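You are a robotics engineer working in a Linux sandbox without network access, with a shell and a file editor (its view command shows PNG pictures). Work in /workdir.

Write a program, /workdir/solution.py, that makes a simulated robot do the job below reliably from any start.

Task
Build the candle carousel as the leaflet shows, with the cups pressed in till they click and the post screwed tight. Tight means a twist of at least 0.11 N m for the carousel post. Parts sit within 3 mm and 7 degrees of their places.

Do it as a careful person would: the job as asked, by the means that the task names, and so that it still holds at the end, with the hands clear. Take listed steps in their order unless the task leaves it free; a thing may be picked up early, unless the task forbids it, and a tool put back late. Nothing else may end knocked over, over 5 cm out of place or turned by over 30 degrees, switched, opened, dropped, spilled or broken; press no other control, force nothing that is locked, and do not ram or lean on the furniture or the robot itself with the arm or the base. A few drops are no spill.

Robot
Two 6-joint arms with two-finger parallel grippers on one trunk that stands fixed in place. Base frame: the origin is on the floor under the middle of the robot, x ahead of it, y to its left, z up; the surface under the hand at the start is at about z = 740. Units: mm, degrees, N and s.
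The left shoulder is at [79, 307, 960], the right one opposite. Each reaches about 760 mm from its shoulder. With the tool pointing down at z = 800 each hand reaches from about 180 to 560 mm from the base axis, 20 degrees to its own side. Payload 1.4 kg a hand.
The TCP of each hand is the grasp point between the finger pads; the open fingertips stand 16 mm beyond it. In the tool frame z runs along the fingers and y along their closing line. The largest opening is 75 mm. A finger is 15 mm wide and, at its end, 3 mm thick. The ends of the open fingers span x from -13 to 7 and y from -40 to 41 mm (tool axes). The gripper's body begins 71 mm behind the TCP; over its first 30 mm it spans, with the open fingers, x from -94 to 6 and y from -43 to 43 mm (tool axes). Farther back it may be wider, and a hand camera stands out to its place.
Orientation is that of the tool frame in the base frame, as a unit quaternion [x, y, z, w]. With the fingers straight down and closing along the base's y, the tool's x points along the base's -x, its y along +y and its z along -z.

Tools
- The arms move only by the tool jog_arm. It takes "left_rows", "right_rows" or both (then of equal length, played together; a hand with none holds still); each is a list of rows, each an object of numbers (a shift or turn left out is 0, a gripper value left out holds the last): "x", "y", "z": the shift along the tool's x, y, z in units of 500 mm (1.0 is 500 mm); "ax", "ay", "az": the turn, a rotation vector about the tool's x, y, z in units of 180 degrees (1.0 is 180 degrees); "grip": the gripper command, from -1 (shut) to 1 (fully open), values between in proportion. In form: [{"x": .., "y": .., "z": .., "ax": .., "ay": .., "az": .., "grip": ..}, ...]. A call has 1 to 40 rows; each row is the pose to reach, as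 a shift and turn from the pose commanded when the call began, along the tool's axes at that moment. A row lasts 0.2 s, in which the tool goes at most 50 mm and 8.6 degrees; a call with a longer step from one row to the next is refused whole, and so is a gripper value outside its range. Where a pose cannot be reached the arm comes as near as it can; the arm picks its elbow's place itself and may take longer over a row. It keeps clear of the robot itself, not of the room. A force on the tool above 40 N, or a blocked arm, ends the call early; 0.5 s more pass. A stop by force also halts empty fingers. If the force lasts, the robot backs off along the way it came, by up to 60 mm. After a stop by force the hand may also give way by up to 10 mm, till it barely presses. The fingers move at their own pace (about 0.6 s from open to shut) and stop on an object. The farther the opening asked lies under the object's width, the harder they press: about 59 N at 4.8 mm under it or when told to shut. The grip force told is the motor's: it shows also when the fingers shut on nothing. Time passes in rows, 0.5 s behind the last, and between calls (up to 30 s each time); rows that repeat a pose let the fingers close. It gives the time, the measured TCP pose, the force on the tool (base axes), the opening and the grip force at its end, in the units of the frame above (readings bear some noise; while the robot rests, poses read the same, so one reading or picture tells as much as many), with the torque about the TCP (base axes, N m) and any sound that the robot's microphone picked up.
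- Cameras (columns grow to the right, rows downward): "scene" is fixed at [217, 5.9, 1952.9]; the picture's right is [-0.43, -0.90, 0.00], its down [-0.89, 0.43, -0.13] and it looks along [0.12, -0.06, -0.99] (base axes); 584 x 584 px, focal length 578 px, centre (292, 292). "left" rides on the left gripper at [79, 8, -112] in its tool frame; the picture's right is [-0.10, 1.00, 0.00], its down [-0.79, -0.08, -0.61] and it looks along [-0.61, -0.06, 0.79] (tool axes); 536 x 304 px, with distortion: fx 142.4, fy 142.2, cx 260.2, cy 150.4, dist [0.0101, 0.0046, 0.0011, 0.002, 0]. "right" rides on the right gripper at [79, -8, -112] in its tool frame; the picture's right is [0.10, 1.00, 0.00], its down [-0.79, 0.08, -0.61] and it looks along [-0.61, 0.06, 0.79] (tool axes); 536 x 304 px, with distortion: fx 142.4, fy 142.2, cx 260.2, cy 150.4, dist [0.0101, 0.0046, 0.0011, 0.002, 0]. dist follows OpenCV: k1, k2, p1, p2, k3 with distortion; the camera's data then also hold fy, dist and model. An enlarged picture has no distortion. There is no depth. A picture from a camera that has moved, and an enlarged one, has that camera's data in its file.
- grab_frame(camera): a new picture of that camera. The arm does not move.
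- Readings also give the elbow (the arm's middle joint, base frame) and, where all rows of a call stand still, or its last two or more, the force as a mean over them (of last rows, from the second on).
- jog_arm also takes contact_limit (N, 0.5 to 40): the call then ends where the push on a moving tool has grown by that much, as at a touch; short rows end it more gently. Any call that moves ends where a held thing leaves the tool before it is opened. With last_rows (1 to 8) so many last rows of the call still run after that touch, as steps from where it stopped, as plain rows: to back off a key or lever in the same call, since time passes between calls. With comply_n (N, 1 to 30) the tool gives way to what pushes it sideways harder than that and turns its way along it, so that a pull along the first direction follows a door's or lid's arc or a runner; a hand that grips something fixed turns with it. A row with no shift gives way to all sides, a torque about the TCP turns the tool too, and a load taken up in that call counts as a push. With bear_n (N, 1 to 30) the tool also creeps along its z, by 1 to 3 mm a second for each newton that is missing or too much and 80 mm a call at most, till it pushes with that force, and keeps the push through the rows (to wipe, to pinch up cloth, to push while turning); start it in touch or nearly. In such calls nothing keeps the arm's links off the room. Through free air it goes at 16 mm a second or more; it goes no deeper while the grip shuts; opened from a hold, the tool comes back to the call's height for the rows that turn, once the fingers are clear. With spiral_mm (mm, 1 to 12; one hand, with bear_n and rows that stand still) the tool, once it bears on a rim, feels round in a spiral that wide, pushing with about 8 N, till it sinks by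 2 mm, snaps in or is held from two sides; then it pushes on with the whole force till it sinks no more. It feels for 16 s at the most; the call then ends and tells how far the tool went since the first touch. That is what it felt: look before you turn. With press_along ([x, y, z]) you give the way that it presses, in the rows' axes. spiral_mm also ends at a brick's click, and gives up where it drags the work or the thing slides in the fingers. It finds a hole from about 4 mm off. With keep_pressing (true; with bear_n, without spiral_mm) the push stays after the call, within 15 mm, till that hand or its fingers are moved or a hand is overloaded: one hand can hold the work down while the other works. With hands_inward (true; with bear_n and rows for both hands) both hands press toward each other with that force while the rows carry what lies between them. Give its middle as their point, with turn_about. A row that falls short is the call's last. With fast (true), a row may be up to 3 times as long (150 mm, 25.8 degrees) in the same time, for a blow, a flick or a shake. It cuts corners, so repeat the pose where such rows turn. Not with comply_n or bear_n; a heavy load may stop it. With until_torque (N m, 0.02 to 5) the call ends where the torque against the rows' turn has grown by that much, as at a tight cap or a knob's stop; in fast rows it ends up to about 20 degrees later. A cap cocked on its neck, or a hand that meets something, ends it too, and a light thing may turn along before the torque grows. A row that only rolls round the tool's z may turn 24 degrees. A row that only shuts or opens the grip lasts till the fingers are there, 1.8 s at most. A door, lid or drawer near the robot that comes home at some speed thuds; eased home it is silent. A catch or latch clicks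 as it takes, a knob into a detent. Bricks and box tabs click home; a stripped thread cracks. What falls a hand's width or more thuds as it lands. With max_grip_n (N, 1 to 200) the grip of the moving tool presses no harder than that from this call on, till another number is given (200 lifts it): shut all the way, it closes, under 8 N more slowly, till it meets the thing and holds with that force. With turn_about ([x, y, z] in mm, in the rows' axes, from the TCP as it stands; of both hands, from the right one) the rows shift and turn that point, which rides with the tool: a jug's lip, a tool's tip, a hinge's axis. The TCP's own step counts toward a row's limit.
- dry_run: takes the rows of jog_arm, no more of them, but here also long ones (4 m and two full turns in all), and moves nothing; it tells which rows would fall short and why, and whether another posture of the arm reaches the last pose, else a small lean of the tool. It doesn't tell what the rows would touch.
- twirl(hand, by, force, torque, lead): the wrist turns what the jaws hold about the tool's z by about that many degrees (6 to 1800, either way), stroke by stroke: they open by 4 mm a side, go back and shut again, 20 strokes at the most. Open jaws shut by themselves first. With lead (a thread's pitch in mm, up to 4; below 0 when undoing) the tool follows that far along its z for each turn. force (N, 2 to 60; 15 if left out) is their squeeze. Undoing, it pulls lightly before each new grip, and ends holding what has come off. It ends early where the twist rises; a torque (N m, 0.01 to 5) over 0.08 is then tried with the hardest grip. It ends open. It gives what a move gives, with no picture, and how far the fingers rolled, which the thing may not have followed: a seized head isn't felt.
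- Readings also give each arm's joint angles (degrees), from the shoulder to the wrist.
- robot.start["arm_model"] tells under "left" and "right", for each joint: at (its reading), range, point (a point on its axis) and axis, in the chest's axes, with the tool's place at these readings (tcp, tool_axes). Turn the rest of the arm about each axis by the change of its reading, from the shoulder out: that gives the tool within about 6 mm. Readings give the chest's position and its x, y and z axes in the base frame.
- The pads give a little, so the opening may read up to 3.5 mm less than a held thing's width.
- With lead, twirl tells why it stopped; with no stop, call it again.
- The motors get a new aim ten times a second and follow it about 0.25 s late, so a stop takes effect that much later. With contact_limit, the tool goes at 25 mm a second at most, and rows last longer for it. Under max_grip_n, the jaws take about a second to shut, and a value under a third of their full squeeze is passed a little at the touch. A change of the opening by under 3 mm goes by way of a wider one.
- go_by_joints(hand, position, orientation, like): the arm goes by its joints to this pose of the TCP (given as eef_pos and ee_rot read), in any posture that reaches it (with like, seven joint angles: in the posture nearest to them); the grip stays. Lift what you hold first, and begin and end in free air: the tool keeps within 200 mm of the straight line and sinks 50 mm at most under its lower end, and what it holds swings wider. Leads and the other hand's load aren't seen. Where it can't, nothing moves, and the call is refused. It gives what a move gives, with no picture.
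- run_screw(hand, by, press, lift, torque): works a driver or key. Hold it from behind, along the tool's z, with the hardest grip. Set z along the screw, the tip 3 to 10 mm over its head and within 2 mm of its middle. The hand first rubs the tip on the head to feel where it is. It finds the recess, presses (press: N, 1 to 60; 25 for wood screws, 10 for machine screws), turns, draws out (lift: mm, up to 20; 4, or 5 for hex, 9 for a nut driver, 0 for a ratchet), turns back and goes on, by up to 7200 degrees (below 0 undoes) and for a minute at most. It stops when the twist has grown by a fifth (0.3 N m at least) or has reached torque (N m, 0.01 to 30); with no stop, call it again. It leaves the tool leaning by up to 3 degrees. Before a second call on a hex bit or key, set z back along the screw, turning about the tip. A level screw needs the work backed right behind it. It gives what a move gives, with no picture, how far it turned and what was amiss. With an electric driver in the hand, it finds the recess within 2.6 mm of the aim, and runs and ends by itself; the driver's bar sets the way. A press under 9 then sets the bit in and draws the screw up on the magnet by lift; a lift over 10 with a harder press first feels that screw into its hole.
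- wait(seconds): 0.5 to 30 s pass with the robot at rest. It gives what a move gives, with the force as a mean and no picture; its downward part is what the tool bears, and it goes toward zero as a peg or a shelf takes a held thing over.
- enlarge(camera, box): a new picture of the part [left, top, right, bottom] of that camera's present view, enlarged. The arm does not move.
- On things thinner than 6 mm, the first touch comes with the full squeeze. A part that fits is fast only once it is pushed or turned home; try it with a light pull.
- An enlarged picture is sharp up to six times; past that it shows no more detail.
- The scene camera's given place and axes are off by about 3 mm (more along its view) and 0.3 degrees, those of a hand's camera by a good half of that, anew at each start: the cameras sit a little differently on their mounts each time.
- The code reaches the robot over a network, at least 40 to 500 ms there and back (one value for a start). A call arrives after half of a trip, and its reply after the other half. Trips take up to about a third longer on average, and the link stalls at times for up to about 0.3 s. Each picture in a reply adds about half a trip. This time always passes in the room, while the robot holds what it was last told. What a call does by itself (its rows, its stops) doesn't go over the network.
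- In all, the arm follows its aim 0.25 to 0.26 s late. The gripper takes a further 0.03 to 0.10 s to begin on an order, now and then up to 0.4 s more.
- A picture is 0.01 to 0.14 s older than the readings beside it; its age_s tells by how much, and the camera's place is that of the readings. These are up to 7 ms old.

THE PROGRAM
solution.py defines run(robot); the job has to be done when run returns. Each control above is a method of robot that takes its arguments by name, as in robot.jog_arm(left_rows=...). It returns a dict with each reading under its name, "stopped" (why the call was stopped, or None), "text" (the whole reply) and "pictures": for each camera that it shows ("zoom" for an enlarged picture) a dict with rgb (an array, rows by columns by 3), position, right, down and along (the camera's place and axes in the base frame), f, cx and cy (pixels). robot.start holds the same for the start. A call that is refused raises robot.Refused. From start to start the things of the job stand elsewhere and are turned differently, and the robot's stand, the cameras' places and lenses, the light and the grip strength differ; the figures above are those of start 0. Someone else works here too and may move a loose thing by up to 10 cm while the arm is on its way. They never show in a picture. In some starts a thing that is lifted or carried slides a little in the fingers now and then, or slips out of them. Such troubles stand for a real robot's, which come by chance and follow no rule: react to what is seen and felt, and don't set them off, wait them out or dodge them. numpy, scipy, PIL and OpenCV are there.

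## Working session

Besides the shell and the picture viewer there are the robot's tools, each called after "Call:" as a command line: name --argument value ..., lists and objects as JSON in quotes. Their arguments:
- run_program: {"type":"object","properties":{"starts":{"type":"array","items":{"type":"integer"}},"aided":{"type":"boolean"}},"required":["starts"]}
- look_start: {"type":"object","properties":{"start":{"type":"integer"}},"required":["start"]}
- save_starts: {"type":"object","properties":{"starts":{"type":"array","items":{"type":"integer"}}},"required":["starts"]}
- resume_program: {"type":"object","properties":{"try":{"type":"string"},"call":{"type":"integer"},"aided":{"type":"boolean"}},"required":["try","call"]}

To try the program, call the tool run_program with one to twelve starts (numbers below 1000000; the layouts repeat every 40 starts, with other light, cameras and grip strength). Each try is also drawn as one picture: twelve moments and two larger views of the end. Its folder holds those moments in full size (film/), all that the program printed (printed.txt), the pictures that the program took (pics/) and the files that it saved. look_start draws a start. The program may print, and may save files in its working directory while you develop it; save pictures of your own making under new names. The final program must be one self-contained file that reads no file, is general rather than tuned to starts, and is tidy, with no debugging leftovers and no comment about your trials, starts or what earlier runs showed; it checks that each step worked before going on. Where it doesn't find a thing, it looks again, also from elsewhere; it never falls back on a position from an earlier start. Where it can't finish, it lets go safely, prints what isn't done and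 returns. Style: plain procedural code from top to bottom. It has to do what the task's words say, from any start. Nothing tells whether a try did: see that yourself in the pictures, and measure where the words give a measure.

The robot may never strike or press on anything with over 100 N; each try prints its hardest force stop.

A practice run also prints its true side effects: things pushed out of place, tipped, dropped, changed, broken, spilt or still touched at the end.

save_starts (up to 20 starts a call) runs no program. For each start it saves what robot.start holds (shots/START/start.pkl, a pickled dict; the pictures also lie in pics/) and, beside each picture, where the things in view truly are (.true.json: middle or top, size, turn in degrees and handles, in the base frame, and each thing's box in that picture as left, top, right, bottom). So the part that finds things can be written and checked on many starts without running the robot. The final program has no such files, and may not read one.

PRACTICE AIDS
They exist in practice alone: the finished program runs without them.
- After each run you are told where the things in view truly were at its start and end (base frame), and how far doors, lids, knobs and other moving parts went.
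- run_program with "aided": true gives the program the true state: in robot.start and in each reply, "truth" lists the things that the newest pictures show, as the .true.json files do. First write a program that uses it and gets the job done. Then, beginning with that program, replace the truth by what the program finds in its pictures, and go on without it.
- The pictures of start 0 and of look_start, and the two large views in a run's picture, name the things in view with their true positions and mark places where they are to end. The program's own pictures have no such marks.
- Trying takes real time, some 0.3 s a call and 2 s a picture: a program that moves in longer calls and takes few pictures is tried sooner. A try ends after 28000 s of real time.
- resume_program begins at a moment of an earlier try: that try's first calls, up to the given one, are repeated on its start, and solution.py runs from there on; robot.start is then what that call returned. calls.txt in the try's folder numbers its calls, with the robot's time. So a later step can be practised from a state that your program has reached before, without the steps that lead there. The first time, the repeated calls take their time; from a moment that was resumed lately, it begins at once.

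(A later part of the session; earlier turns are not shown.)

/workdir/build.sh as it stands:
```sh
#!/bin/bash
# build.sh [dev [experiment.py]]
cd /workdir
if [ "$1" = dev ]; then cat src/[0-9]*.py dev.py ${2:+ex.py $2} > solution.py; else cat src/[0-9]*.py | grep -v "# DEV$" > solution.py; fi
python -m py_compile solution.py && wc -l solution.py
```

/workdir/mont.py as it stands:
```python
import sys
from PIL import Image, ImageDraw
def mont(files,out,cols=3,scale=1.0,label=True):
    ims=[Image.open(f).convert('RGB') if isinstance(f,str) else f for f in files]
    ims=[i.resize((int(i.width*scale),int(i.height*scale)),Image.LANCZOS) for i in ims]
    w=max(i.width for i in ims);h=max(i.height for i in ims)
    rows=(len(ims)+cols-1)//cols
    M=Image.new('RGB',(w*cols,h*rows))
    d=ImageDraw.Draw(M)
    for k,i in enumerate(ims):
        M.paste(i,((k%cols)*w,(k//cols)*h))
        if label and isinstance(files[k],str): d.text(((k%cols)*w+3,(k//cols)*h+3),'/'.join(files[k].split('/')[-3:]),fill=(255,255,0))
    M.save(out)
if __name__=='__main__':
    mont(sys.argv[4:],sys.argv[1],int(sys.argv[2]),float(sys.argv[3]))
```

```bash
cd /workdir && cat src/6_plan.py
```

```text
# ---------------------------------------------------------------- choosing grasps

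PAD = np.array([(-6, 0, 16), (4.7, 0, 16), (6.3, 0, 14), (6.3, 0, -12), (-29, 0, -12), (-8, 0, 14)])
FINGER_ROOM = 12.0      # how much wider than the part the fingers open
REGRASP = 25.0          # the cost of putting a part down to take it another way


def pinches(kind, frame, width, floor, depth=9.5, leans=np.arange(-50, 111, 10)):
    """Grasps (tool pose, width) that close along a frame's y and lean from its -z, the fingertips above a floor."""
    tools = pointing(0, leans.astype(float)) @ shift(1, 0, -depth)
    tools = frame @ shift(z=np.maximum(0, floor - put(tools, PAD)[..., 2].min(1))) @ tools
    balls = np.vstack([finger_balls(width + 2), finger_balls(width + FINGER_ROOM), BODY_BALLS])
    gaps = model_gaps(put(tools, balls[:, :3]), balls[:, 3], [(MODELS[kind], np.eye(4))])
    return [(tool, width) for tool in tools[gaps > 0.3]]


def rod_pinches(kind, height, width):
    """From the top end, and across the rod so shallowly that it can be taken lying."""
    grasps = pinches(kind, shift(z=height), width, -20)
    for pitch, leans in ((90, np.arange(0, 61, 15)), (-90, np.arange(-60, 1, 15))):
        grasps += pinches(kind, shift(z=height) @ turn(Y, pitch), width, 1.8 - width / 2, leans=leans)
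    return grasps


def vane_pinches():
    """Across the block's ends at the two corners that the blade leaves free, across its sides, and from top to peg."""
    grasps = []
    for flip in turn(Z, np.array([0.0, 180])):
        for corner in (shift(0, -2.5, 15) @ turn(X, 35), shift(0, 2.5, 7) @ turn(X, 215)):
            grasps += pinches("vane", corner @ turn(Z, 90) @ flip, 16, -2.3, 11, np.arange(-35, 86, 7.5))
        grasps += pinches("vane", shift(-1, 0, 10) @ flip, 12, -7, leans=np.arange(-30, 61, 15))
        for rest, _ in RESTING["vane"][:2]:
            middle = put(rest, [(0, 0, 3)])[0]
            grasps += pinches("vane", inv(rest) @ shift(*middle[:2], TABLE + 5) @ flip, 31, -3.5, 12, np.arange(-10, 51, 15))
    return grasps


GRASPS = {
    "base": pinches("base", shift(z=8), 7.4, -5.5, leans=np.arange(-30, 51, 10)),
    "post": rod_pinches("post", 146, 20),
    "cup": pinches("cup", shift(z=8), 20.8, -6.5) + pinches("cup", shift(z=-10) @ turn(X, 180), 15.8, -3.5, 12),
    "candle": rod_pinches("candle", 48, 12.5),
    "hub": pinches("hub", shift(z=15), 22, -12) + pinches("hub", shift(z=22), 22, -6.5, leans=np.arange(-20, 41, 10)),
    "vane": vane_pinches(),
}
# How high above its goal the hand waits and looks.
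HOVER = {"base": 40, "post": 62, "cup": 35, "candle": 45, "hub": 55, "vane": 35}
# The parts in the leaflet's order: how many, what they go on, their seats there, how deep they go in, how hard.
PARTS = {
    "post": dict(count=1, support="base", seats=[shift(z=4.5)], depth=8, push=3),
    "cup": dict(count=4, support="base", seats=CUP_HOLES @ shift(z=6), depth=6, push=14),
    "candle": dict(count=4, support="cup", seats=[shift(z=2)], depth=14, push=4),
    "hub": dict(count=1, support="base", seats=[shift(z=181)], depth=30, push=2),
    "vane": dict(count=6, support="hub", seats=SOCKETS, depth=12, push=4),
}
# The ways in which parts are put on the table; a vane let go in the last way topples into the first.
PUT_DOWN = {"post": [resting(0)], "cup": [resting(12), resting(16, 180)], "candle": [resting(0)], "hub": [resting(17)],
            "vane": [rest for rest, _ in RESTING["vane"][:3]] + [resting(12, 0, -25)]}


def rate(hand, tools, width, hover, around):
    """The cost of coming straight down to each of these tool poses; infinite where it cannot be done."""
    cost = np.full(len(tools), np.inf)
    balls = hand_balls(hand, width + FINGER_ROOM)
    downward = np.flatnonzero(tools[:, 2, 2] < 0.05)
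    for some in np.array_split(downward, 1 + len(downward) // 1000):
        joints = joints_for(hand, shift(z=np.array([0, 0.45, 1]) * hover)[:, None] @ tools[some])
        room = joint_room(hand, joints).min(0)
        some, joints, room = some[room > 3], joints[:, room > 3], room[room > 3]
        if len(some):
            gap, height = gaps_at(hand, joints.reshape(-1, 6), balls, around).reshape(3, -1, 2).min(0).T
            sight = tools[some, :3, :3] @ (state[hand]["mount"][:3, 3] - [0, 0, 10])
            slant = np.degrees(np.arccos(sight[:, 2] / norm(sight, axis=1)))
            price = (np.maximum(14 - room, 0) ** 2 / 4 + 3 * np.maximum(8 - gap, 0) + np.maximum(slant - 40, 0) ** 2 / 40
                     + (180 - tilt_of(tools[some])) ** 2 / 150 + abs(joints[0, :, 4:] - [90, 0]).sum(1) / 30)
            cost[some] = np.where((gap > 0.5) & (height > -0.3), price, np.inf)
    return cost


def rate_grasps(hand, kind, grasps, poses, around):
    """For each pose of a part and each grasp, the least cost and its tool pose; round parts may be taken from any side."""
    frames, widths = map(np.array, zip(*grasps))
    spins = turn(Z, np.arange(0.0, 1 if kind == "vane" else 360, 15))
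    tools = (np.array(poses)[:, None] @ spins)[:, None] @ frames[:, None]
    cost = np.empty(tools.shape[:3])
    for width in set(widths):
        alike = tools[:, widths == width]
        cost[:, widths == width] = rate(hand, alike.reshape(-1, 4, 4), width, HOVER[kind], around).reshape(alike.shape[:3])
    return cost.min(2), np.take_along_axis(tools, cost.argmin(2)[..., None, None, None], 2)[:, :, 0]


def done_of(kind):
    return [thing for thing in all_of(kind) if thing["done"]]


def free_seats(kind):
    """The supports and seat numbers that wait for a part of this kind; vanes go in clockwise, to leave room for the hand."""
    def taken(support, number):
        return any(part["on"] is support and part["seat"] == number for part in done_of(kind))

    seats = [(support, number) for support in done_of(PARTS[kind]["support"]) for number in range(len(PARTS[kind]["seats"]))
             if not taken(support, number)]
    return [(hub, number) for hub, number in seats if kind == "vane" and taken(hub, (number + 1) % 6)] or seats


def seat_pose(kind, support, number):
    return support["pose"] @ PARTS[kind]["seats"][number]


def rate_seats(hand, part, grasps):
    kind = part["kind"]
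    return rate_grasps(hand, kind, grasps, [seat_pose(kind, *seat) for seat in free_seats(kind)], others(part))


def rate_finishes(part):
    """For each hand and grasp, the least cost of seating the part, and the turn of the hub that this takes."""
    turns = np.arange(-180.0, 180, 15) if part["kind"] == "vane" else np.zeros(1)
    support = all_of(PARTS[part["kind"]]["support"])[0]
    pose, costs = support["pose"], []
    for degrees in turns:
        relocate(support, pose @ turn(Z, degrees))
        costs.append([rate_seats(hand, part, GRASPS[part["kind"]])[0].min(0) for hand in HANDS])
    relocate(support, pose)
    costs = np.array(costs) + np.where(turns == 0, 0, 8 + abs(turns) / 30)[:, None, None]
    return costs.min(0), turns[costs.argmin(0)]


def free_spots(thing, radius):
    """Places on the table with this much room all round, once the thing is away."""
    spots = np.column_stack(grid(np.arange(220.0, 600, 20), np.arange(-500.0, 501, 20), [TABLE + 10]))
    low, high = state["table seen"]
    spots = spots[np.all((spots[:, :2] > low + radius) & (spots[:, :2] < high - radius), 1)]
    return spots[model_gaps(spots[:, None], np.zeros(1), placed(apart_from(thing)), radius) >= radius]


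def stretch(hand, points, easy):
    """A rough cost of working at each of these points; up to the easy distance from the shoulder it is nothing."""
    distance = norm((points - arm_root(hand)[:3, 3])[..., :2], axis=-1)
    return (np.maximum(distance - easy, 0) ** 2 + np.maximum(300 - distance, 0) ** 2) / 400


def crowding(spots, point):
    """A rough cost of having the carousel and a loose part this close together."""
    return np.maximum(190 - norm((spots - point)[:, :2], axis=1), 0) ** 2 / 100


def table_poses(part):
    """Poses for putting a part down, by way of lying, at free spots that are handy for one arm or both."""
    kind = part["kind"]
    spots, chosen = free_spots(part, MODELS[kind]["radius"] + 30), []
    if not len(spots):
        raise Trouble("there is no room on the table")
    left, right = (stretch(hand, spots, 330) for hand in HANDS)
    common = norm(spots - middle_of(part), axis=1) / 100 + crowding(spots, all_of("base")[0]["pose"][:3, 3])
    for cost in [left, right, left + right] * 2:
        chosen.append(spots[np.argmin(cost + common + 1000 * sum(norm(spots - spot, axis=1) < 100 for spot in chosen))])
    poses = turn(Z, np.arange(0.0, 360, 20 if kind == "vane" else 360)) @ np.array(PUT_DOWN[kind])[:, None]
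    middles = put(poses, [MODELS[kind]["middle"]])
    poses = shift(*np.moveaxis((np.array(chosen) - middles)[..., :2], -1, 0)) @ poses[:, :, None]
    return poses.reshape(len(poses), -1, 4, 4)


def rate_detours(part, finishes):
    """The cost of going on from each grasp by way of the table, the table poses, and the cost from each of these."""
    kind, poses = part["kind"], table_poses(part)
    reach = np.array([rate_grasps(hand, kind, GRASPS[kind], poses.reshape(-1, 4, 4), others(part))[0] for hand in HANDS])
    detours = finishes
    for _ in range(4):
        onward = (reach + np.minimum(finishes, detours)[:, None]).min((0, 2)).reshape(poses.shape[:2])
        if kind == "vane":
            onward[-1] = onward[0] + 10
        detours = REGRASP + (reach + onward.reshape(-1, 1)).min(1)
    return detours, poses.reshape(-1, 4, 4), onward.ravel()


def grounded(part):
    """A part's pose, with the small error in height taken out if it lies on the table."""
    gap = corners_of(part)[:, 2].min() - TABLE
    return shift(z=-gap if gap < 4 else 0) @ part["pose"]


def plan_pick(part):
    """The hand, grasp and width to take a part with, and how far to turn the hub before that."""
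    grasps, pose = GRASPS[part["kind"]], grounded(part)
    picks, tools = map(np.array, zip(*(rate_grasps(hand, part["kind"], grasps, [pose], others(part)) for hand in HANDS)))
    picks = picks[:, 0] + dice.uniform(0, 6 * part["failures"] + part["moves"] ** 2, picks[:, 0].shape)
    finishes, turns = rate_finishes(part)
    onward = finishes
    if np.min(picks + finishes) > picks.min() + REGRASP + 15:
        onward = np.minimum(finishes, rate_detours(part, finishes)[0])
    if not np.isfinite(picks + onward).any():
        raise Trouble(f"no way was found to take the {part['kind']} to its place")
    side, k = np.unravel_index(np.argmin(picks + onward), picks.shape)
    degrees = turns[side, k] if onward[side, k] == finishes[side, k] else 0
    log('plan', part["kind"], HANDS[side], k, 'pick %.0f onward %.0f finish %.0f best pick %.0f best finish %.0f' % (picks[side, k], onward[side, k], finishes[side, k], picks.min(), finishes.min()), 'turn', degrees, 'tilts', round(180 - tilt_of(tools[side, 0, k])), round(180 - tilt_of(grasps[k][0])))  # DEV
    return HANDS[side], inv(pose) @ tools[side, 0, k], grasps[k][1], degrees


def plan_delivery(hand):
    """Where to take the part in the hand: its pose there, and the seat, or None if it must go by way of the table."""
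    arm = state[hand]
    part, grasp = arm["load"], [(inv(arm["in hand"]), arm["width"])]
    costs, tools = rate_seats(hand, part, grasp)
    costs = costs[:, 0] + dice.uniform(0, 6 * part["failures"], len(costs))
    best = costs.argmin()
    log('seat costs', costs.round())  # DEV
    if costs[best] + 40 * arm["misses"] > 60:
        _, poses, onward = rate_detours(part, rate_finishes(part)[0])
        table_costs, table_tools = rate_grasps(hand, part["kind"], grasp, poses, others(part))
        table_costs = table_costs[:, 0] + np.minimum(onward, 1000) + REGRASP
        spot = table_costs.argmin()
        log('table cost', table_costs[spot].round(), 'onward', onward[spot].round(), poses[spot][:3, 3], yaw_of(poses[spot]).round(), tilt_of(poses[spot]).round())  # DEV
        if table_costs[spot] + 15 < costs[best] + 40 * arm["misses"]:
            return table_tools[spot, 0] @ arm["in hand"], None
    if not np.isfinite(costs[best]):
        raise Trouble(f"no way was found to put the {part['kind']} anywhere")
    return tools[best, 0] @ arm["in hand"], free_seats(part["kind"])[best]


def plan_stroke(thing, degrees):
    """The hand and the row of grasps round a thing's axis that turn it by this much, or as far as is comfortable."""
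    kind = thing["kind"]
    spins = turn(Z, np.arange(0.0, 360, 5) * np.sign(degrees))
    options = [(hand, grasp, width) for hand in HANDS for grasp, width in GRASPS[kind] if tilt_of(grasp) > 125]
    costs = np.array([rate(hand, thing["pose"] @ spins @ grasp, width, HOVER[kind], others(thing))
                      for hand, grasp, width in options])
    choices = []
    for steps in range(min(3, round(abs(degrees) / 5)), round(abs(degrees) / 5) + 1):
        worst = np.max([np.roll(costs, -k, 1) for k in range(steps + 1)], 0)
        choices.append((worst.min() + 12 * abs(degrees) / 5 / steps, steps, *np.unravel_index(worst.argmin(), worst.shape)))
    cost, steps, option, first = min(choices)
    if not np.isfinite(cost):
        raise Trouble(f"the {kind} cannot be turned where it stands")
    hand, grasp, width = options[option]
    return hand, np.roll(spins, -first, 0)[:steps + 1] @ grasp, width


def plan_carry(base):
    """Hand, grasp, width, hover and goal for taking the carousel to where the arms work better; None if it stands well."""
    spots = np.vstack([base["pose"][:3, 3], free_spots(base, 110)])
    costs = []
    for kind in PARTS:
        costs += [np.min([stretch(hand, spots, 390) + stretch(hand, middle_of(part), 500) for hand in HANDS], 0)
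                  for part in all_of(kind) if not part["done"]]
    costs = np.mean(costs, 0) + norm((spots - spots[0])[:, :2], axis=1) / 100
    costs += sum(crowding(spots, middle_of(vane)) for vane in all_of("vane")) / 2
    kind = "post" if done_of("post") else "base"
    for k in np.argsort(costs)[:10]:
        if costs[k] < costs[0] - 5:
            goal = shift(*(spots[k] - spots[0])[:2]) @ base["pose"]
            around = others(*done_of("post"))
            rated = [rate_grasps(hand, kind, GRASPS[kind], [base["pose"]], around) for hand in HANDS]
            ends = [rate_grasps(hand, kind, GRASPS[kind], [goal], apart_from(base)) for hand in HANDS]
            total = np.array([start[0][0] + end[0][0] for start, end in zip(rated, ends)])
            if total.min() < 80:
                side, g = np.unravel_index(total.argmin(), total.shape)
                grasp = inv(base["pose"]) @ rated[side][1][0, g]
                return HANDS[side], grasp, GRASPS[kind][g][1], HOVER[kind], ends[side][1][0, g] @ inv(grasp)
    return None
```

```bash
cd /workdir && cat src/7_hands.py
```

```text
# ---------------------------------------------------------------- watching the work

def find(thing, picture, reach=5.0, turns=()):
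    """The pose and quality with which a thing shows in a picture, near where it is expected or turned by these angles."""
    pose = thing["pose"]
    level = thing["kind"] not in ("vane", "candle") and tilt_of(pose) < 4 and (thing["done"] or not thing["on"])
    prior = shift(*pose[:3, 3]) @ turn(Z, yaw_of(pose)) if level else pose
    spread = (4, 4, 1, 0.15, 0.15, 2) if level else (4, 4, 1, 1.5, 1.5, 2)
    guesses = [prior] + [prior @ turn(Z, degrees) for degrees in turns]
    guesses += list(shift(*ring(reach - 3, count=6).T) @ prior) if reach > 5 else []
    return max((fit(MODELS[thing["kind"]], guess, picture, spread, 5, others(thing)) for guess in guesses),
               key=lambda result: result[1])


def measure(thing, picture, reach=5.0, turns=()):
    """Correct a thing's pose by a picture, and with it that of the carousel if it is built in; tells whether it shows."""
    pose, quality = find(thing, picture, reach, turns)
    if quality > GOOD_FIT:
        if thing["done"]:
            relocate(root_of(thing), shift(*(pose - thing["pose"])[:3, 3]) @ root_of(thing)["pose"])
        relocate(thing, pose)
    return quality > GOOD_FIT


def sight(hand, thing, reach=5.0, turns=()):
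    if state[hand]["load"]:
        relocate(state[hand]["load"], load_pose(hand))
    if not measure(thing, snap(hand, corners_of(thing), reach + 3), reach, turns):
        thing["unsure"] = True
        raise Trouble(f"the {thing['kind']} is not where it was seen")


def load_pose(hand):
    return tool_of(hand) @ state[hand]["in hand"]


def holds(hand):
    return -4.5 < opening_of(hand) - state[hand]["width"] < 2


def sight_load(hand):
    """Find how the part sits between the fingers; it may have slid along them or turned about their closing line."""
    arm = state[hand]
    part = arm["load"]
    relocate(part, load_pose(hand))
    picture = snap(hand, corners_of(part), 12)
    pads = picture["tool"] @ shift(z=10)
    results = []
    for x, z, pitch in zip(*grid((0, -5, 5), (0, -5, 5), (0, -10, 10))):
        guess = pads @ shift(x, 0, z) @ turn(Y, pitch) @ shift(z=-10) @ arm["in hand"]
        pose, quality = fit(MODELS[part["kind"]], guess, picture, (2, 0.6, 2, 1, 3, 1.5), 3, with_riders(part)[1:], pads)
        results.append((quality - 0.03 * bool(results), pose))
    quality, pose = max(results, key=lambda result: result[0])
    if quality < GOOD_FIT or not holds(hand):
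        raise Trouble(f"the {part['kind']} does not show between the fingers")
    arm["in hand"] = inv(picture["tool"]) @ pose
    relocate(part, pose)


def view(thing, distance, again=False):
    """Bring a free hand's camera over a thing; again means from elsewhere than the last times, or with the other hand."""
    middle = middle_of(thing)
    hands = [hand for hand in HANDS if not state[hand]["load"]]
    earlier = thing["views"] = thing.get("views", [])[-3:] if again else []
    hand = min(hands, key=lambda hand: stretch(hand, middle, 330) + 25 * sum(side == hand for side, _ in earlier))
    earlier.append((hand, look_at(hand, middle, distance, [joints for side, joints in earlier if side == hand])))
    return hand


def match_riders(thing, picture, step):
    """Turn the base or the hub to where it fits a picture best together with the cups or vanes in it."""
    solids = list(MODELS[thing["kind"]]["solids"])
    riders = [rider for rider in things if rider["on"] is thing and rider["kind"] in ("cup", "vane")]
    for rider in riders:
        solids += moved(MODELS[rider["kind"]]["solids"], inv(thing["pose"]) @ rider["pose"])
    model, turns = make_model(solids, MODELS[thing["kind"]]["holes"], 3.0), np.arange(0.0, 360, step)
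    around = others(thing, *[rider for one in riders for rider in with_riders(one)])
    fits = [fit(model, thing["pose"] @ turn(Z, degrees), picture, (4, 4, 2, 0.5, 0.5, 5), 6, around) for degrees in turns]
    best = np.argmax([quality for _, quality in fits] + 0.05 * (turns == 0))
    relocate(thing, thing["pose"] @ turn(Z, yaw_of(inv(thing["pose"]) @ fits[best][0])))


def look_for(thing, reach, again=False):
    """Look at a thing from close by, and search for it this far round where it is thought to be."""
    kind, pose = thing["kind"], thing["pose"]
    picture = snap(view(thing, 130 + MODELS[kind]["radius"] + 1.3 * reach, again), corners_of(thing), reach)
    if thing["on"]:
        if kind == "hub":
            match_riders(thing, picture, 10)
        return measure(thing, picture, 10)
    yaws = np.array(RESTING[kind][0][1], float)
    ways = [(shift(*-pose[:2, 3]) @ pose, yaws - yaws[len(yaws) // 2])]
    ways += resting_ways(kind, middle_of(thing), apart_from(thing)) if len(with_riders(thing)) == 1 else []
    pose, quality = recognise(kind, picture, middle_of(thing), apart_from(thing), reach, ways)
    if quality > GOOD_FIT:
        relocate(thing, pose)
        if kind == "base" and 0 < len(done_of("cup")) < 4:
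            match_riders(thing, picture, 90)
    return quality > GOOD_FIT


def search_table(thing):
    """Look all over the table for a thing that is not near where it was."""
    kind, riders = thing["kind"], with_riders(thing)
    pictures = table_pictures(0)
    things[:] = others(*riders)
    try:
        found = find_all({kind: len(all_of(kind)) + 1}, pictures)
        pose = things.pop()["pose"] if found else thing["pose"]
    finally:
        things.extend(riders)
    relocate(thing, pose)
    return found


def come_loose(thing):
    """Note that a part is out of its place, and may lie any way round."""
    state["fallen"].add(thing["kind"])
    for rider in with_riders(thing)[thing["kind"] == "base":]:
        if rider["kind"] not in ("post", "cup") or not rider["done"]:
            rider.update(on=None, seat=None, done=False, unsure=True)
            state["fallen"].add(rider["kind"])


def inspect(thing):
    """Find a thing's pose anew; one that has gone is searched for round about, then all over the table."""
    found = look_for(thing, 20)
    if not found and thing["on"]:
        inspect(root_of(thing))
        found = look_for(thing, 20, True) or look_for(thing, 20, True)
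        if not found:
            come_loose(thing)
    if not found:
        found = look_for(thing, 20, True) or look_for(thing, 130) and look_for(thing, 20)
    if not found:
        state["fallen"].add(thing["kind"])
        found = (look_for(thing, 130, True) or search_table(thing)) and look_for(thing, 20)
    if not found:
        raise Trouble(f"a {thing['kind']} was not found")
    thing["unsure"] = False


def sits_well(hand, part):
    """Whether the camera shows a part in its seat, from where the hand is or else from other places."""
    kind, support = part["kind"], part["on"]
    for attempt in range(4):
        if attempt:
            hand = view(part, 190, attempt > 1)
        if measure(support, snap(hand, corners_of(support), 13), 10):
            goal = seat_pose(kind, support, part["seat"])
            relocate(part, goal @ turn(Z, yaw_of(inv(goal) @ part["pose"])) if kind != "vane" else goal @ DROOP)
            pose, quality = find(part, snap(hand, corners_of(part)))
            error = inv(goal) @ pose
            log('sits', kind, 'q %.2f' % quality, error[:3, 3], 'tilt %.1f' % tilt_of(error))  # DEV
            if quality > GOOD_FIT and norm(error[:3, 3]) < 3 and tilt_of(error) < 7:
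                return True
    return False


# ---------------------------------------------------------------- taking and placing

def approach(hand, part, grasp, width, hover):
    """Bring the open fingers round a part, correcting by the camera on the way down."""
    park(other_hand(hand))
    set_fingers(hand, width + FINGER_ROOM)
    travel(hand, joints_for(hand, shift(z=hover) @ part["pose"] @ grasp))
    sight(hand, part, 10)
    state[hand].update(width=width, hover=hover, top=tool_of(hand)[2, 3])
    settle(hand, shift(z=hover - 4) @ part["pose"] @ grasp, 3, 25)
    settle(hand, shift(z=14) @ part["pose"] @ grasp, 3)
    sight(hand, part)
    settle(hand, part["pose"] @ grasp, 1.0)


def rise(hand):
    """Go straight up to the height from which the hand came down."""
    top, state[hand]["top"] = state[hand]["top"], None
    if top is not None:
        move(hand, shift(z=max(0.0, top - tool_of(hand)[2, 3])) @ tool_of(hand))


def clasp(hand, part):
    set_fingers(hand, 0)
    if not holds(hand):
        raise Trouble(f"the fingers missed the {part['kind']}")


def unclasp(hand):
    relax(hand)
    state[hand]["load"] = None
    set_fingers(hand, state[hand]["width"] + FINGER_ROOM)


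def pick(hand, part, grasp, width, hover):
    approach(hand, part, grasp, width, hover)
    clasp(hand, part)
    part.update(on=None, seat=None)
    state[hand].update({"load": part, "in hand": inv(grasp), "misses": 0})
    rise(hand)
    sight_load(hand)


def bring_over(hand, goal):
    arm = state[hand]
    park(other_hand(hand))
    travel(hand, joints_for(hand, shift(z=arm["hover"]) @ goal @ inv(arm["in hand"])))
    arm["top"] = tool_of(hand)[2, 3]
    sight_load(hand)


def set_down(hand, goal):
    """Put the part in the hand on the table."""
    arm = state[hand]
    part = arm["load"]
    bring_over(hand, goal)
    settle(hand, shift(z=8) @ goal @ inv(arm["in hand"]), 2.5, 12)
    move(hand, goal @ inv(arm["in hand"]), 3.0, 1.5)
    relocate(part, shift(*(load_pose(hand) - goal)[:2, 3]) @ goal)
    part["moves"] += 1
    unclasp(hand)
    rise(hand)


def line_up(hand, support, seat, height, within, reach=5.0):
    """Hold the part this high above its seat, correcting by what the camera shows of its support."""
    for _ in range(4):
        sight(hand, support, reach)
        goal = support["pose"] @ shift(z=height) @ seat
        error = as_step(inv(goal) @ load_pose(hand))
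        if norm(error[:2]) < within and abs(error[2]) < 3 and norm(error[3:]) < 2:
            return
        move(hand, goal @ inv(state[hand]["in hand"]))


def push_home(hand, kind, goal):
    """Lower the part into its seat and press it; tells whether it went in."""
    depth, push, clicks = PARTS[kind]["depth"], PARTS[kind]["push"], state["clicks"]
    move(hand, goal @ inv(state[hand]["in hand"]), 3.0, 0.0)
    for force in (push, 1.8 * push):
        drive(hand, [], 3.0, force)
        height = load_pose(hand)[2, 3] - goal[2, 3] + ARM_FLEX * force
        log('pushed', kind, force, 'height %.1f' % height, 'clicks', state["clicks"] - clicks, state["reading"][hand + "_contact_force"])  # DEV
        if state["clicks"] > clicks if kind == "cup" else height < min(depth / 2, 5):
            return True
    return height < 1.5


def insert(hand, goal, support, number):
    """Put the part in the hand into a seat; if it catches on the rim, lift it and try again a little aside."""
    arm = state[hand]
    part = arm["load"]
    kind, seat = part["kind"], inv(support["pose"]) @ goal
    low = PARTS[kind]["depth"] + 7
    bring_over(hand, goal)
    line_up(hand, support, seat, arm["hover"] - 4, 2.5, 10)
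    for aside in shift(*np.vstack([np.zeros((2, 3)), ring(2.0, count=4)]).T):
        move(hand, support["pose"] @ shift(z=low) @ seat @ inv(arm["in hand"]))
        sight_load(hand)
        line_up(hand, support, aside @ seat, low, 0.8)
        if push_home(hand, kind, support["pose"] @ aside @ seat):
            unclasp(hand)
            relocate(part, support["pose"] @ seat)
            part.update(on=support, seat=number, done=kind != "post")
            rise(hand)
            return
        relax(hand)
    arm["misses"] += 1
    support["unsure"] = True
    raise Trouble(f"the {kind} does not go into its seat")


def stroke(hand, thing, grasps, force, **options):
    """Take hold of a thing, turn it along a row of grasps and let go; gives why the turn was stopped, if it was."""
    clasp(hand, thing)
    tools = thing["pose"] @ grasps
    path = joints_for(hand, shift(*(tool_of(hand) - tools[0])[:3, 3]) @ tools)
    if not np.all(joint_room(hand, path) > 0):
        raise Trouble("out of the arm's reach")
    drive(hand, path[1:3], 4.0, force)
    stopped = follow(hand, path[3:], 4.0, force, **options)
    unclasp(hand)
    return stopped


def screw(post):
    """Turn the post home stroke by stroke, pressing so that the base stays put, till the twist rises twice running."""
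    base = post["on"]
    hand, grasps, width = plan_stroke(post, -200)
    log('strokes', hand, len(grasps), tilt_of(grasps[0]))  # DEV
    approach(hand, post, grasps[0], width, HOVER["post"])
    tight = 0
    for _ in range(3 + 450 // len(grasps)):
        yaw = yaw_of(base["pose"])
        stopped = stroke(hand, post, grasps, 14.0, until_torque=0.18)
        if stopped and "torque" not in stopped:
            raise Trouble(f"the {hand} arm was stopped: {stopped}")
        sight(hand, base, 8, np.arange(-45.0, 45, 7.5))
        slip = wrap(yaw_of(base["pose"]) - yaw)
        tight = tight + 1 if stopped or abs(slip) > 10 else 0
        post["pose"] = post["pose"] @ turn(Z, -slip)
        sight(hand, post)
        height = (post["pose"] - base["pose"])[2, 3]
        log('stroke', 'stopped' * bool(stopped), 'slip %.1f' % slip, 'height %.1f' % height)  # DEV
        if tight >= 2 and height < 2:
            post.update(pose=base["pose"].copy(), done=True)
            rise(hand)
            return
        path = joints_for(hand, post["pose"] @ grasps)
        if not np.all(joint_room(hand, path) > 0):
            raise Trouble("out of the arm's reach")
        drive(hand, path[np.argmin(norm(path - joints_of(hand), axis=1))::-1], 20.0)
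        sight(hand, post)
        settle(hand, post["pose"] @ grasps[0], 1.5)
    raise Trouble("the post does not get tight")


def turn_hub(hub, degrees):
    hand, grasps, width = plan_stroke(hub, degrees)
    approach(hand, hub, grasps[0], width, HOVER["hub"])
    hub["unsure"] = True
    if stroke(hand, hub, grasps, 0.0):
        raise Trouble("the hub does not turn")
    relocate(hub, hub["pose"] @ grasps[-1] @ inv(grasps[0]))
    hub["unsure"] = False
    rise(hand)
    sight(hand, hub, 5, (-8, 8))
```

```bash
cd /workdir && cat src/8_job.py dev.py ex.py off.py
```

```text
# ---------------------------------------------------------------- the job

def carry_carousel():
    """Take the carousel to where the arms work better, if there is such a place and it is seen to be free."""
    base, seen = all_of("base")[0], []
    while plan := plan_carry(base):
        hand, grasp, width, hover, goal = plan
        near = [thing for thing in others(base, *seen) if thing["kind"] in PARTS and not thing["on"]
                and norm((middle_of(thing) - goal[:3, 3])[:2]) < 220]
        for thing in near:
            inspect(thing)
        seen += near
        if not near:
            log('carry', hand, base["pose"][:2, 3], goal[:2, 3], tilt_of(grasp))  # DEV
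            state["carousel goal"] = goal
            pick(hand, base, grasp, width, hover)
            deliver(hand)
            return


def deliver(hand):
    """Take what is in the hand to its seat and see that it sits there, or put it on the table."""
    part = state[hand]["load"]
    goal, seat = (state["carousel goal"], None) if part["kind"] == "base" else plan_delivery(hand)
    if seat is None:
        set_down(hand, goal)
        part["unsure"] = True
        return
    insert(hand, goal, *seat)
    if part["done"] and not sits_well(hand, part):
        part["done"] = False
        come_loose(part)
        raise Trouble(f"the {part['kind']} does not sit well")


def advance(kind):
    """Do the next thing toward building in the parts of this kind."""
    base = all_of("base")[0]
    inspected = [thing for thing in things if thing["unsure"] and not is_held(thing)]
    for thing in inspected:
        inspect(thing)
    for hand in HANDS:
        if state[hand]["load"]:
            return deliver(hand)
    waiting = [part for part in all_of(kind) if not part["done"]]
    if not waiting or not free_seats(kind):
        return None
    part = state["part"] = min(waiting, key=lambda part: (part["failures"] // 2, -part["moves"],
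                                                          norm(middle_of(part) - middle_of(base))))
    if kind == "post" and part["on"] is base:
        return screw(part)
    if not done_of("hub") and state["carried for"].count(kind) < 1 + part["failures"] // 2:
        state["carried for"].append(kind)
        return carry_carousel()
    if not any(part is thing for thing in inspected):
        inspect(part)
    hand, grasp, width, degrees = plan_pick(part)
    if degrees:
        turn_hub(all_of("hub")[0], degrees)
        hand, grasp, width, _ = plan_pick(part)
    pick(hand, part, grasp, width, HOVER[kind])
    return deliver(hand)


def is_held(thing):
    return any(state[hand]["load"] is root_of(thing) for hand in HANDS)


def recover():
    """After a mishap: take the push off, note a part that has slipped out, and get the hands up and clear."""
    call("wait", seconds=2)
    for hand in HANDS:
        arm = state[hand]
        part = arm["load"]
        relax(hand)
        if part and not holds(hand):
            relocate(part, load_pose(hand))
            relocate(part, shift(z=TABLE - corners_of(part)[:, 2].min()) @ part["pose"])
            state["fallen"].add(part["kind"])
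            part["unsure"], arm["load"] = True, None
        if not arm["load"] and arm["top"] is not None:
            unclasp(hand)
        rise(hand)


def attempt(step, *arguments):
    """Take a step; tells whether it went without a mishap."""
    try:
        step(*arguments)
        return True
    except (Trouble, state["robot"].Refused) as trouble:
        state["last trouble"] = trouble
        log('TROUBLE', trouble)  # DEV
        return False


def build(kind):
    """Build in all parts of one kind; tells whether that worked."""
    mishaps = 0
    for _ in range(12 + 12 * PARTS[kind]["count"]):
        if len(done_of(kind)) == PARTS[kind]["count"] or not free_seats(kind) or mishaps > 8:
            break
        before = len(done_of(kind))
        if not attempt(advance, kind):
            mishaps += 1
            state["part"]["failures"] += 1
            attempt(recover)
        mishaps *= len(done_of(kind)) <= before
        checkpoint(kind)  # DEV
    return len(done_of(kind)) == PARTS[kind]["count"]


def review():
    """Look the loosely sitting parts over once more; those that are out of place are to do again."""
    hub = all_of("hub")[0]
    inspect(hub)
    for part in done_of("vane") + done_of("hub") + done_of("candle"):
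        hand = min(HANDS, key=lambda hand: norm(tool_of(hand)[:3, 3] - middle_of(hub)))
        if part["done"] and not sits_well(hand, part):
            come_loose(part)


def clear_hand(hand):
    """Put down what the hand still holds, and take it out of the way."""
    arm = state[hand]
    part = arm["load"]
    if part and part["kind"] == "base":
        set_down(hand, state["carousel goal"])
    elif part:
        poses = table_poses(part).reshape(-1, 4, 4)
        costs, tools = rate_grasps(hand, part["kind"], [(inv(arm["in hand"]), arm["width"])], poses, others(part))
        set_down(hand, tools[costs.argmin(), 0] @ arm["in hand"])
    park(hand)


def run(robot):
    set_up(robot)
    if attempt(survey):
        for _ in range(3):
            if not all(build(kind) for kind in PARTS):
                break
            if attempt(review) and all(len(done_of(kind)) == part["count"] for kind, part in PARTS.items()):
                break
    for hand in HANDS:
        if not attempt(clear_hand, hand):
            attempt(recover)
            attempt(clear_hand, hand)
    missing = [f"{part['count'] - len(done_of(kind))} x {kind}" for kind, part in PARTS.items()
               if len(done_of(kind)) < part["count"]]
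    print(f"Not built in: {', '.join(missing)} ({state['last trouble']})." if missing else "The carousel is built.")


# ======== development hooks (not part of the solution)
import pickle as _pk, time as _tm, traceback as _tb, os as _os
np.set_printoptions(precision=2,suppress=True,linewidth=170)
_L=open('dev.txt','w');_D=dict(n=0,calls=0,truth={},rec=[],t0=_tm.time());_os.makedirs('ov',exist_ok=True)
def log(*a): print(f"[{_D['calls']}]",*a,file=_L,flush=True)
_print=print
def print(*a,**k):
    _print(*a,**k)
    if 'file' not in k: log('PRINT',*a)
class _Robot:
    def __init__(s,r): s.r=r;s.start=r.start;s.Refused=r.Refused;_D['truth0']=r.start.get('truth')
    def __getattr__(s,n):
        def f(**k):
            _D['calls']+=1;r=getattr(s.r,n)(**k)
            if r.get('truth'): _D['truth']=r['truth']
            if r.get('stopped'): log('STOP',n,r['stopped'])
            t=r['text']
            if n!='enlarge':
                ex=[l for l in t.split('\n') if not any(l.startswith(x) for x in('time','left_','right_','chest','left joints','right joints'))]
                if ex: log('TEXT',n,' | '.join(ex)[:400])
            return r
        return f
_develop=develop
def develop(camera,raw):
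    p=_develop(camera,raw);p['rgb']=raw['rgb'];p['id']=_D['calls'];p['cam']=camera
    _pk.dump({k:v for k,v in p.items() if k not in('shares','lab','rgb','hidden')}|dict(hidden=cv2.imencode('.png',p['hidden'])[1],things=[(t['kind'],t['pose']) for t in things],tone=state['table tone',camera],truth=_D['truth']),open(f"ov/{p['id']:04d}.pkl",'wb'))
    return p
def overlay(picture,items,name,around=()):
    im=picture['rgb'].copy()
    for model,pose in items:
        index,outline,_=visible_edges(model,pose,picture,around)
        for (u,v),o in zip(project(picture,put(pose,model['point'][index])),outline):
            im[int(v),int(u)]=(0,255,0) if o else (255,0,255)
    cv2.putText(im,name,(3,im.shape[0]-6),0,.5,(255,255,0));cv2.imwrite(f"ov/{name.split()[0]}.png",im[...,::-1])
_recognise=recognise
def recognise(kind,picture,place,*a,**k):
    pose,q=_recognise(kind,picture,place,*a,**k);_D['n']+=1
    log('recognise',kind,'pic',picture['id'],place.round(),'q %.2f'%q,'' if pose is None else (put(pose,[MODELS[kind]['middle']])[0].round(1),Rotation.from_matrix(pose[:3,:3]).as_euler('ZYX',degrees=True).round()),'t%.0f'%(_tm.time()-_D['t0']))
    if pose is not None: overlay(picture,[(MODELS[kind],pose)],f"{picture['id']:04d}_{_D['n']}_{kind.replace(' ','')} {q:.2f}")
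    return pose,q
_solve=solve_offsets
def solve_offsets(base):
    _solve(base);log('offsets',state['left']['offsets'],state['left']['root'].round(1),state['right']['offsets'],state['right']['root'].round(1),base['pose'][:2,3],'%.1f'%yaw_of(base['pose']))
_calcam=calibrate_camera
def calibrate_camera(hand):
    r=_calcam(hand);log('mount',hand,r,state[hand]['told mount'][:3,3],state[hand]['mount'][:3,3]);return r
_NAMES={'base':'carousel base','candle':'small red candle','hub':'rotor hub','vane':'rotor vane','cup':'candle cup','post':'carousel post'}
def dump_things(truth=None):
    for t in things:
        m=middle_of(t);o=''
        c=[x for x in (truth or _D['truth0'] or []) if x['name']==_NAMES.get(t['kind'],t['kind'])]
        if c: x=min(c,key=lambda x:norm(m-x['centre']));o=f"err {m-x['centre']} true yaw {x['yaw']} tilt {x['tilt']}"
        log('THING',t['kind'],m.round(1),Rotation.from_matrix(t['pose'][:3,:3]).as_euler('ZYX',degrees=True).round(),'done' if t['done'] else '',o)
def checkpoint(name): _pk.dump(({k:v for k,v in state.items() if k!='robot'},things,state['robot'].start),open(f"cp{_D['calls']}.pkl",'wb'));log('CHECKPOINT',name,'t %.0f'%state['reading']['time'],'real %.0f'%(_tm.time()-_D['t0']))
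_survey=survey
def survey():
    r=_survey();dump_things();log('table',state['table'].ravel());checkpoint('survey');return r
_fit=fit
def _watch(f,*a,**k):
    global fit
    best=[]
    def g(m,gu,p,*x,**kk):
        r=_fit(m,gu,p,*x,**kk);best.append((r[1],r[0],p,m));return r
    fit=g
    try: return f(*a,**k),best,None
    except Trouble as e: return None,best,e
    finally: fit=_fit
_find=find
def find(thing,picture,*a,**k):
    old=thing['pose'];pose,q=_find(thing,picture,*a,**k);_D['n']+=1;kind=thing['kind'].replace(' ','')
    log('see',kind,'q %.2f'%q,'at',pose[:3,3].round(1),Rotation.from_matrix(pose[:3,:3]).as_euler('ZYX',degrees=True).round(1),'d',(pose-old)[:3,3].round(1),'rot %.1f'%norm(as_step(inv(old)@pose)[3:]))
    overlay(picture,[(MODELS[thing['kind']],pose)],f"{picture['id']:04d}_{_D['n']}_{kind} {q:.2f}",others(thing));return pose,q
_sight_load=sight_load
def sight_load(hand):
    a=state[hand];old=a['in hand'];r,best,e=_watch(_sight_load,hand)
    if best:
        q,pose,p,m=max([best[0]]+[(b[0]-.03,*b[1:]) for b in best[1:]],key=lambda b:b[0]);_D['n']+=1
        log('load',a['load']['kind'],'q %.2f first %.2f'%(q,best[0][0]),'change',as_step(shift(z=-10)@a['in hand']@inv(old)@shift(z=10)).round(1),'w',opening_of(hand));overlay(p,[(m,pose)],f"{p['id']:04d}_{_D['n']}_load {q:.2f}")
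    if e: raise e
_follow=follow
def follow(hand,path,*a,**k):
    q0=joints_of(hand);s0=state[hand]['slack'].copy();r=_follow(hand,path,*a,**k);path=[q0,*path]
    _D['rec'].append((hand,q0,np.array(path[-1]),s0,state[hand]['slack'].copy(),joints_of(hand),_D['calls'],len(path)));_pk.dump(_D['rec'],open('moves.pkl','wb'))
    if _D.get('moves'): log('MOVE want',path[-1]-q0,'miss',joints_of(hand)-path[-1],'mm',(tool_of(hand)-tool_at(hand,path[-1]))[:3,3])
    return r
def resume(robot,f):
    s,t,start=_pk.load(open(f,'rb'));state.clear();state.update(s,robot=robot,reading=robot.start if 'left_eef_pos' in robot.start else s['reading']);things[:]=t;robot.start=start
    for h in HANDS: state[h].setdefault('push',np.zeros(6));state[h].setdefault('force',None)
    for t in things:
        for k,v in dict(failures=0,seat=None,unsure=False,moves=0).items(): t.setdefault(k,v)
    for h in HANDS: state[h].setdefault('top',None)
    for k,v in {'clicks':0,'carried for':[],'last trouble':'','part':things[0]}.items(): state.setdefault(k,v)
    things[0]['done']=True
    state.setdefault('table seen',np.array([[200.,state['table'][0,1]],[state['table'][1,0]-100,state['table'][1,1]]]))
    _D['calls']=int(f.split('cp')[-1][:-4])
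def rd(hand,tag=''):
    r=state['reading'];log('READ',tag,tool_of(hand)[:3,3],'F',r[hand+'_contact_force'],'T',r[hand+'_torque'],'w',r[hand+'_grip_width'],r[hand+'_grasp_force'])
_run=run
def run(robot):
    robot=_Robot(robot)
    try: globals().get('experiment',_run)(robot)
    except Exception: log(_tb.format_exc());_print(_tb.format_exc()[-600:])
    log('END real %.0f s cpu %.0f s'%(_tm.time()-_D['t0'],_tm.process_time()))
def go_on(robot,f):
    global set_up,survey
    set_up=lambda r:resume(r,f)
    survey=lambda:True
    _run(robot)
"""offline harness: loads the sources without run()"""
import glob,pickle,json,time,os,sys
for _f in sorted(glob.glob('/workdir/src/[0-9]*.py')): exec(compile(open(_f).read(),_f,'exec'))
np.set_printoptions(precision=2,suppress=True,linewidth=170)
class Fake:
    def __init__(s,start): s.start=start
def set_joints(hand,q):
    q=q-state[hand]['offsets'];state['reading']=dict(state['reading']);state['reading'][hand+'_joint angles']=np.insert(q,2,0);state['reading'][hand+'_eef_pos']=tool_at(hand,q)[:3,3]
def fake_start(n):
    set_up(Fake(pickle.load(open(f'/workdir/shots/{n}/start.pkl','rb'))))
    for h in HANDS: set_joints(h,joints_for(h, shift(300, 390 * SIDE[h], 1060) @ pointing(20 * SIDE[h], 20)))
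def load_checkpoint(f):
    s,t,start=pickle.load(open(f,'rb'));state.clear();state.update(s,robot=Fake(start));things[:]=t
def load_pic(run,i,set_things=True):
    p=pickle.load(open(f'{run}/ov/{i:04d}.pkl','rb'));L=sorted(glob.glob(f'{run}/ov/*.pkl'));k=L.index(f'{run}/ov/{i:04d}.pkl')-len(L);rgb=cv2.imread(sorted(glob.glob(f'{run}/pics/*_zoom.png'),key=lambda f:int(os.path.basename(f).split('_')[0]))[k])[...,::-1].copy()
    state['table tone',p['cam']]=p['tone'];p['rgb']=rgb;p['hidden']=cv2.imdecode(p['hidden'],0);p['shares']=colour_shares(p['cam'],rgb)
    p['lab']=cv2.GaussianBlur(cv2.cvtColor(rgb.astype(np.float32)/255,cv2.COLOR_RGB2Lab),(0,0),0.8)
    if set_things: things.clear();[add_thing(*t) for t in p['things']]
    return p
from PIL import Image
from mont import mont
def draw(picture,items,k=1,around=()):
    im=cv2.resize(picture['rgb'],None,fx=k,fy=k,interpolation=cv2.INTER_CUBIC)
    for model,pose in items:
        index,outline,_=visible_edges(model,pose,picture,around)
        for (u,v),o in zip(project(picture,put(pose,model['point'][index]))*k,outline): im[int(v),int(u)]=(0,255,0) if o else (255,0,255)
    return Image.fromarray(im)
def euler(T): return Rotation.from_matrix(T[:3,:3]).as_euler('ZYX',degrees=True)
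def log(*a): print(*a)
```

```bash
cd /workdir && ./build.sh dev
```

```text
1944 solution.py
```

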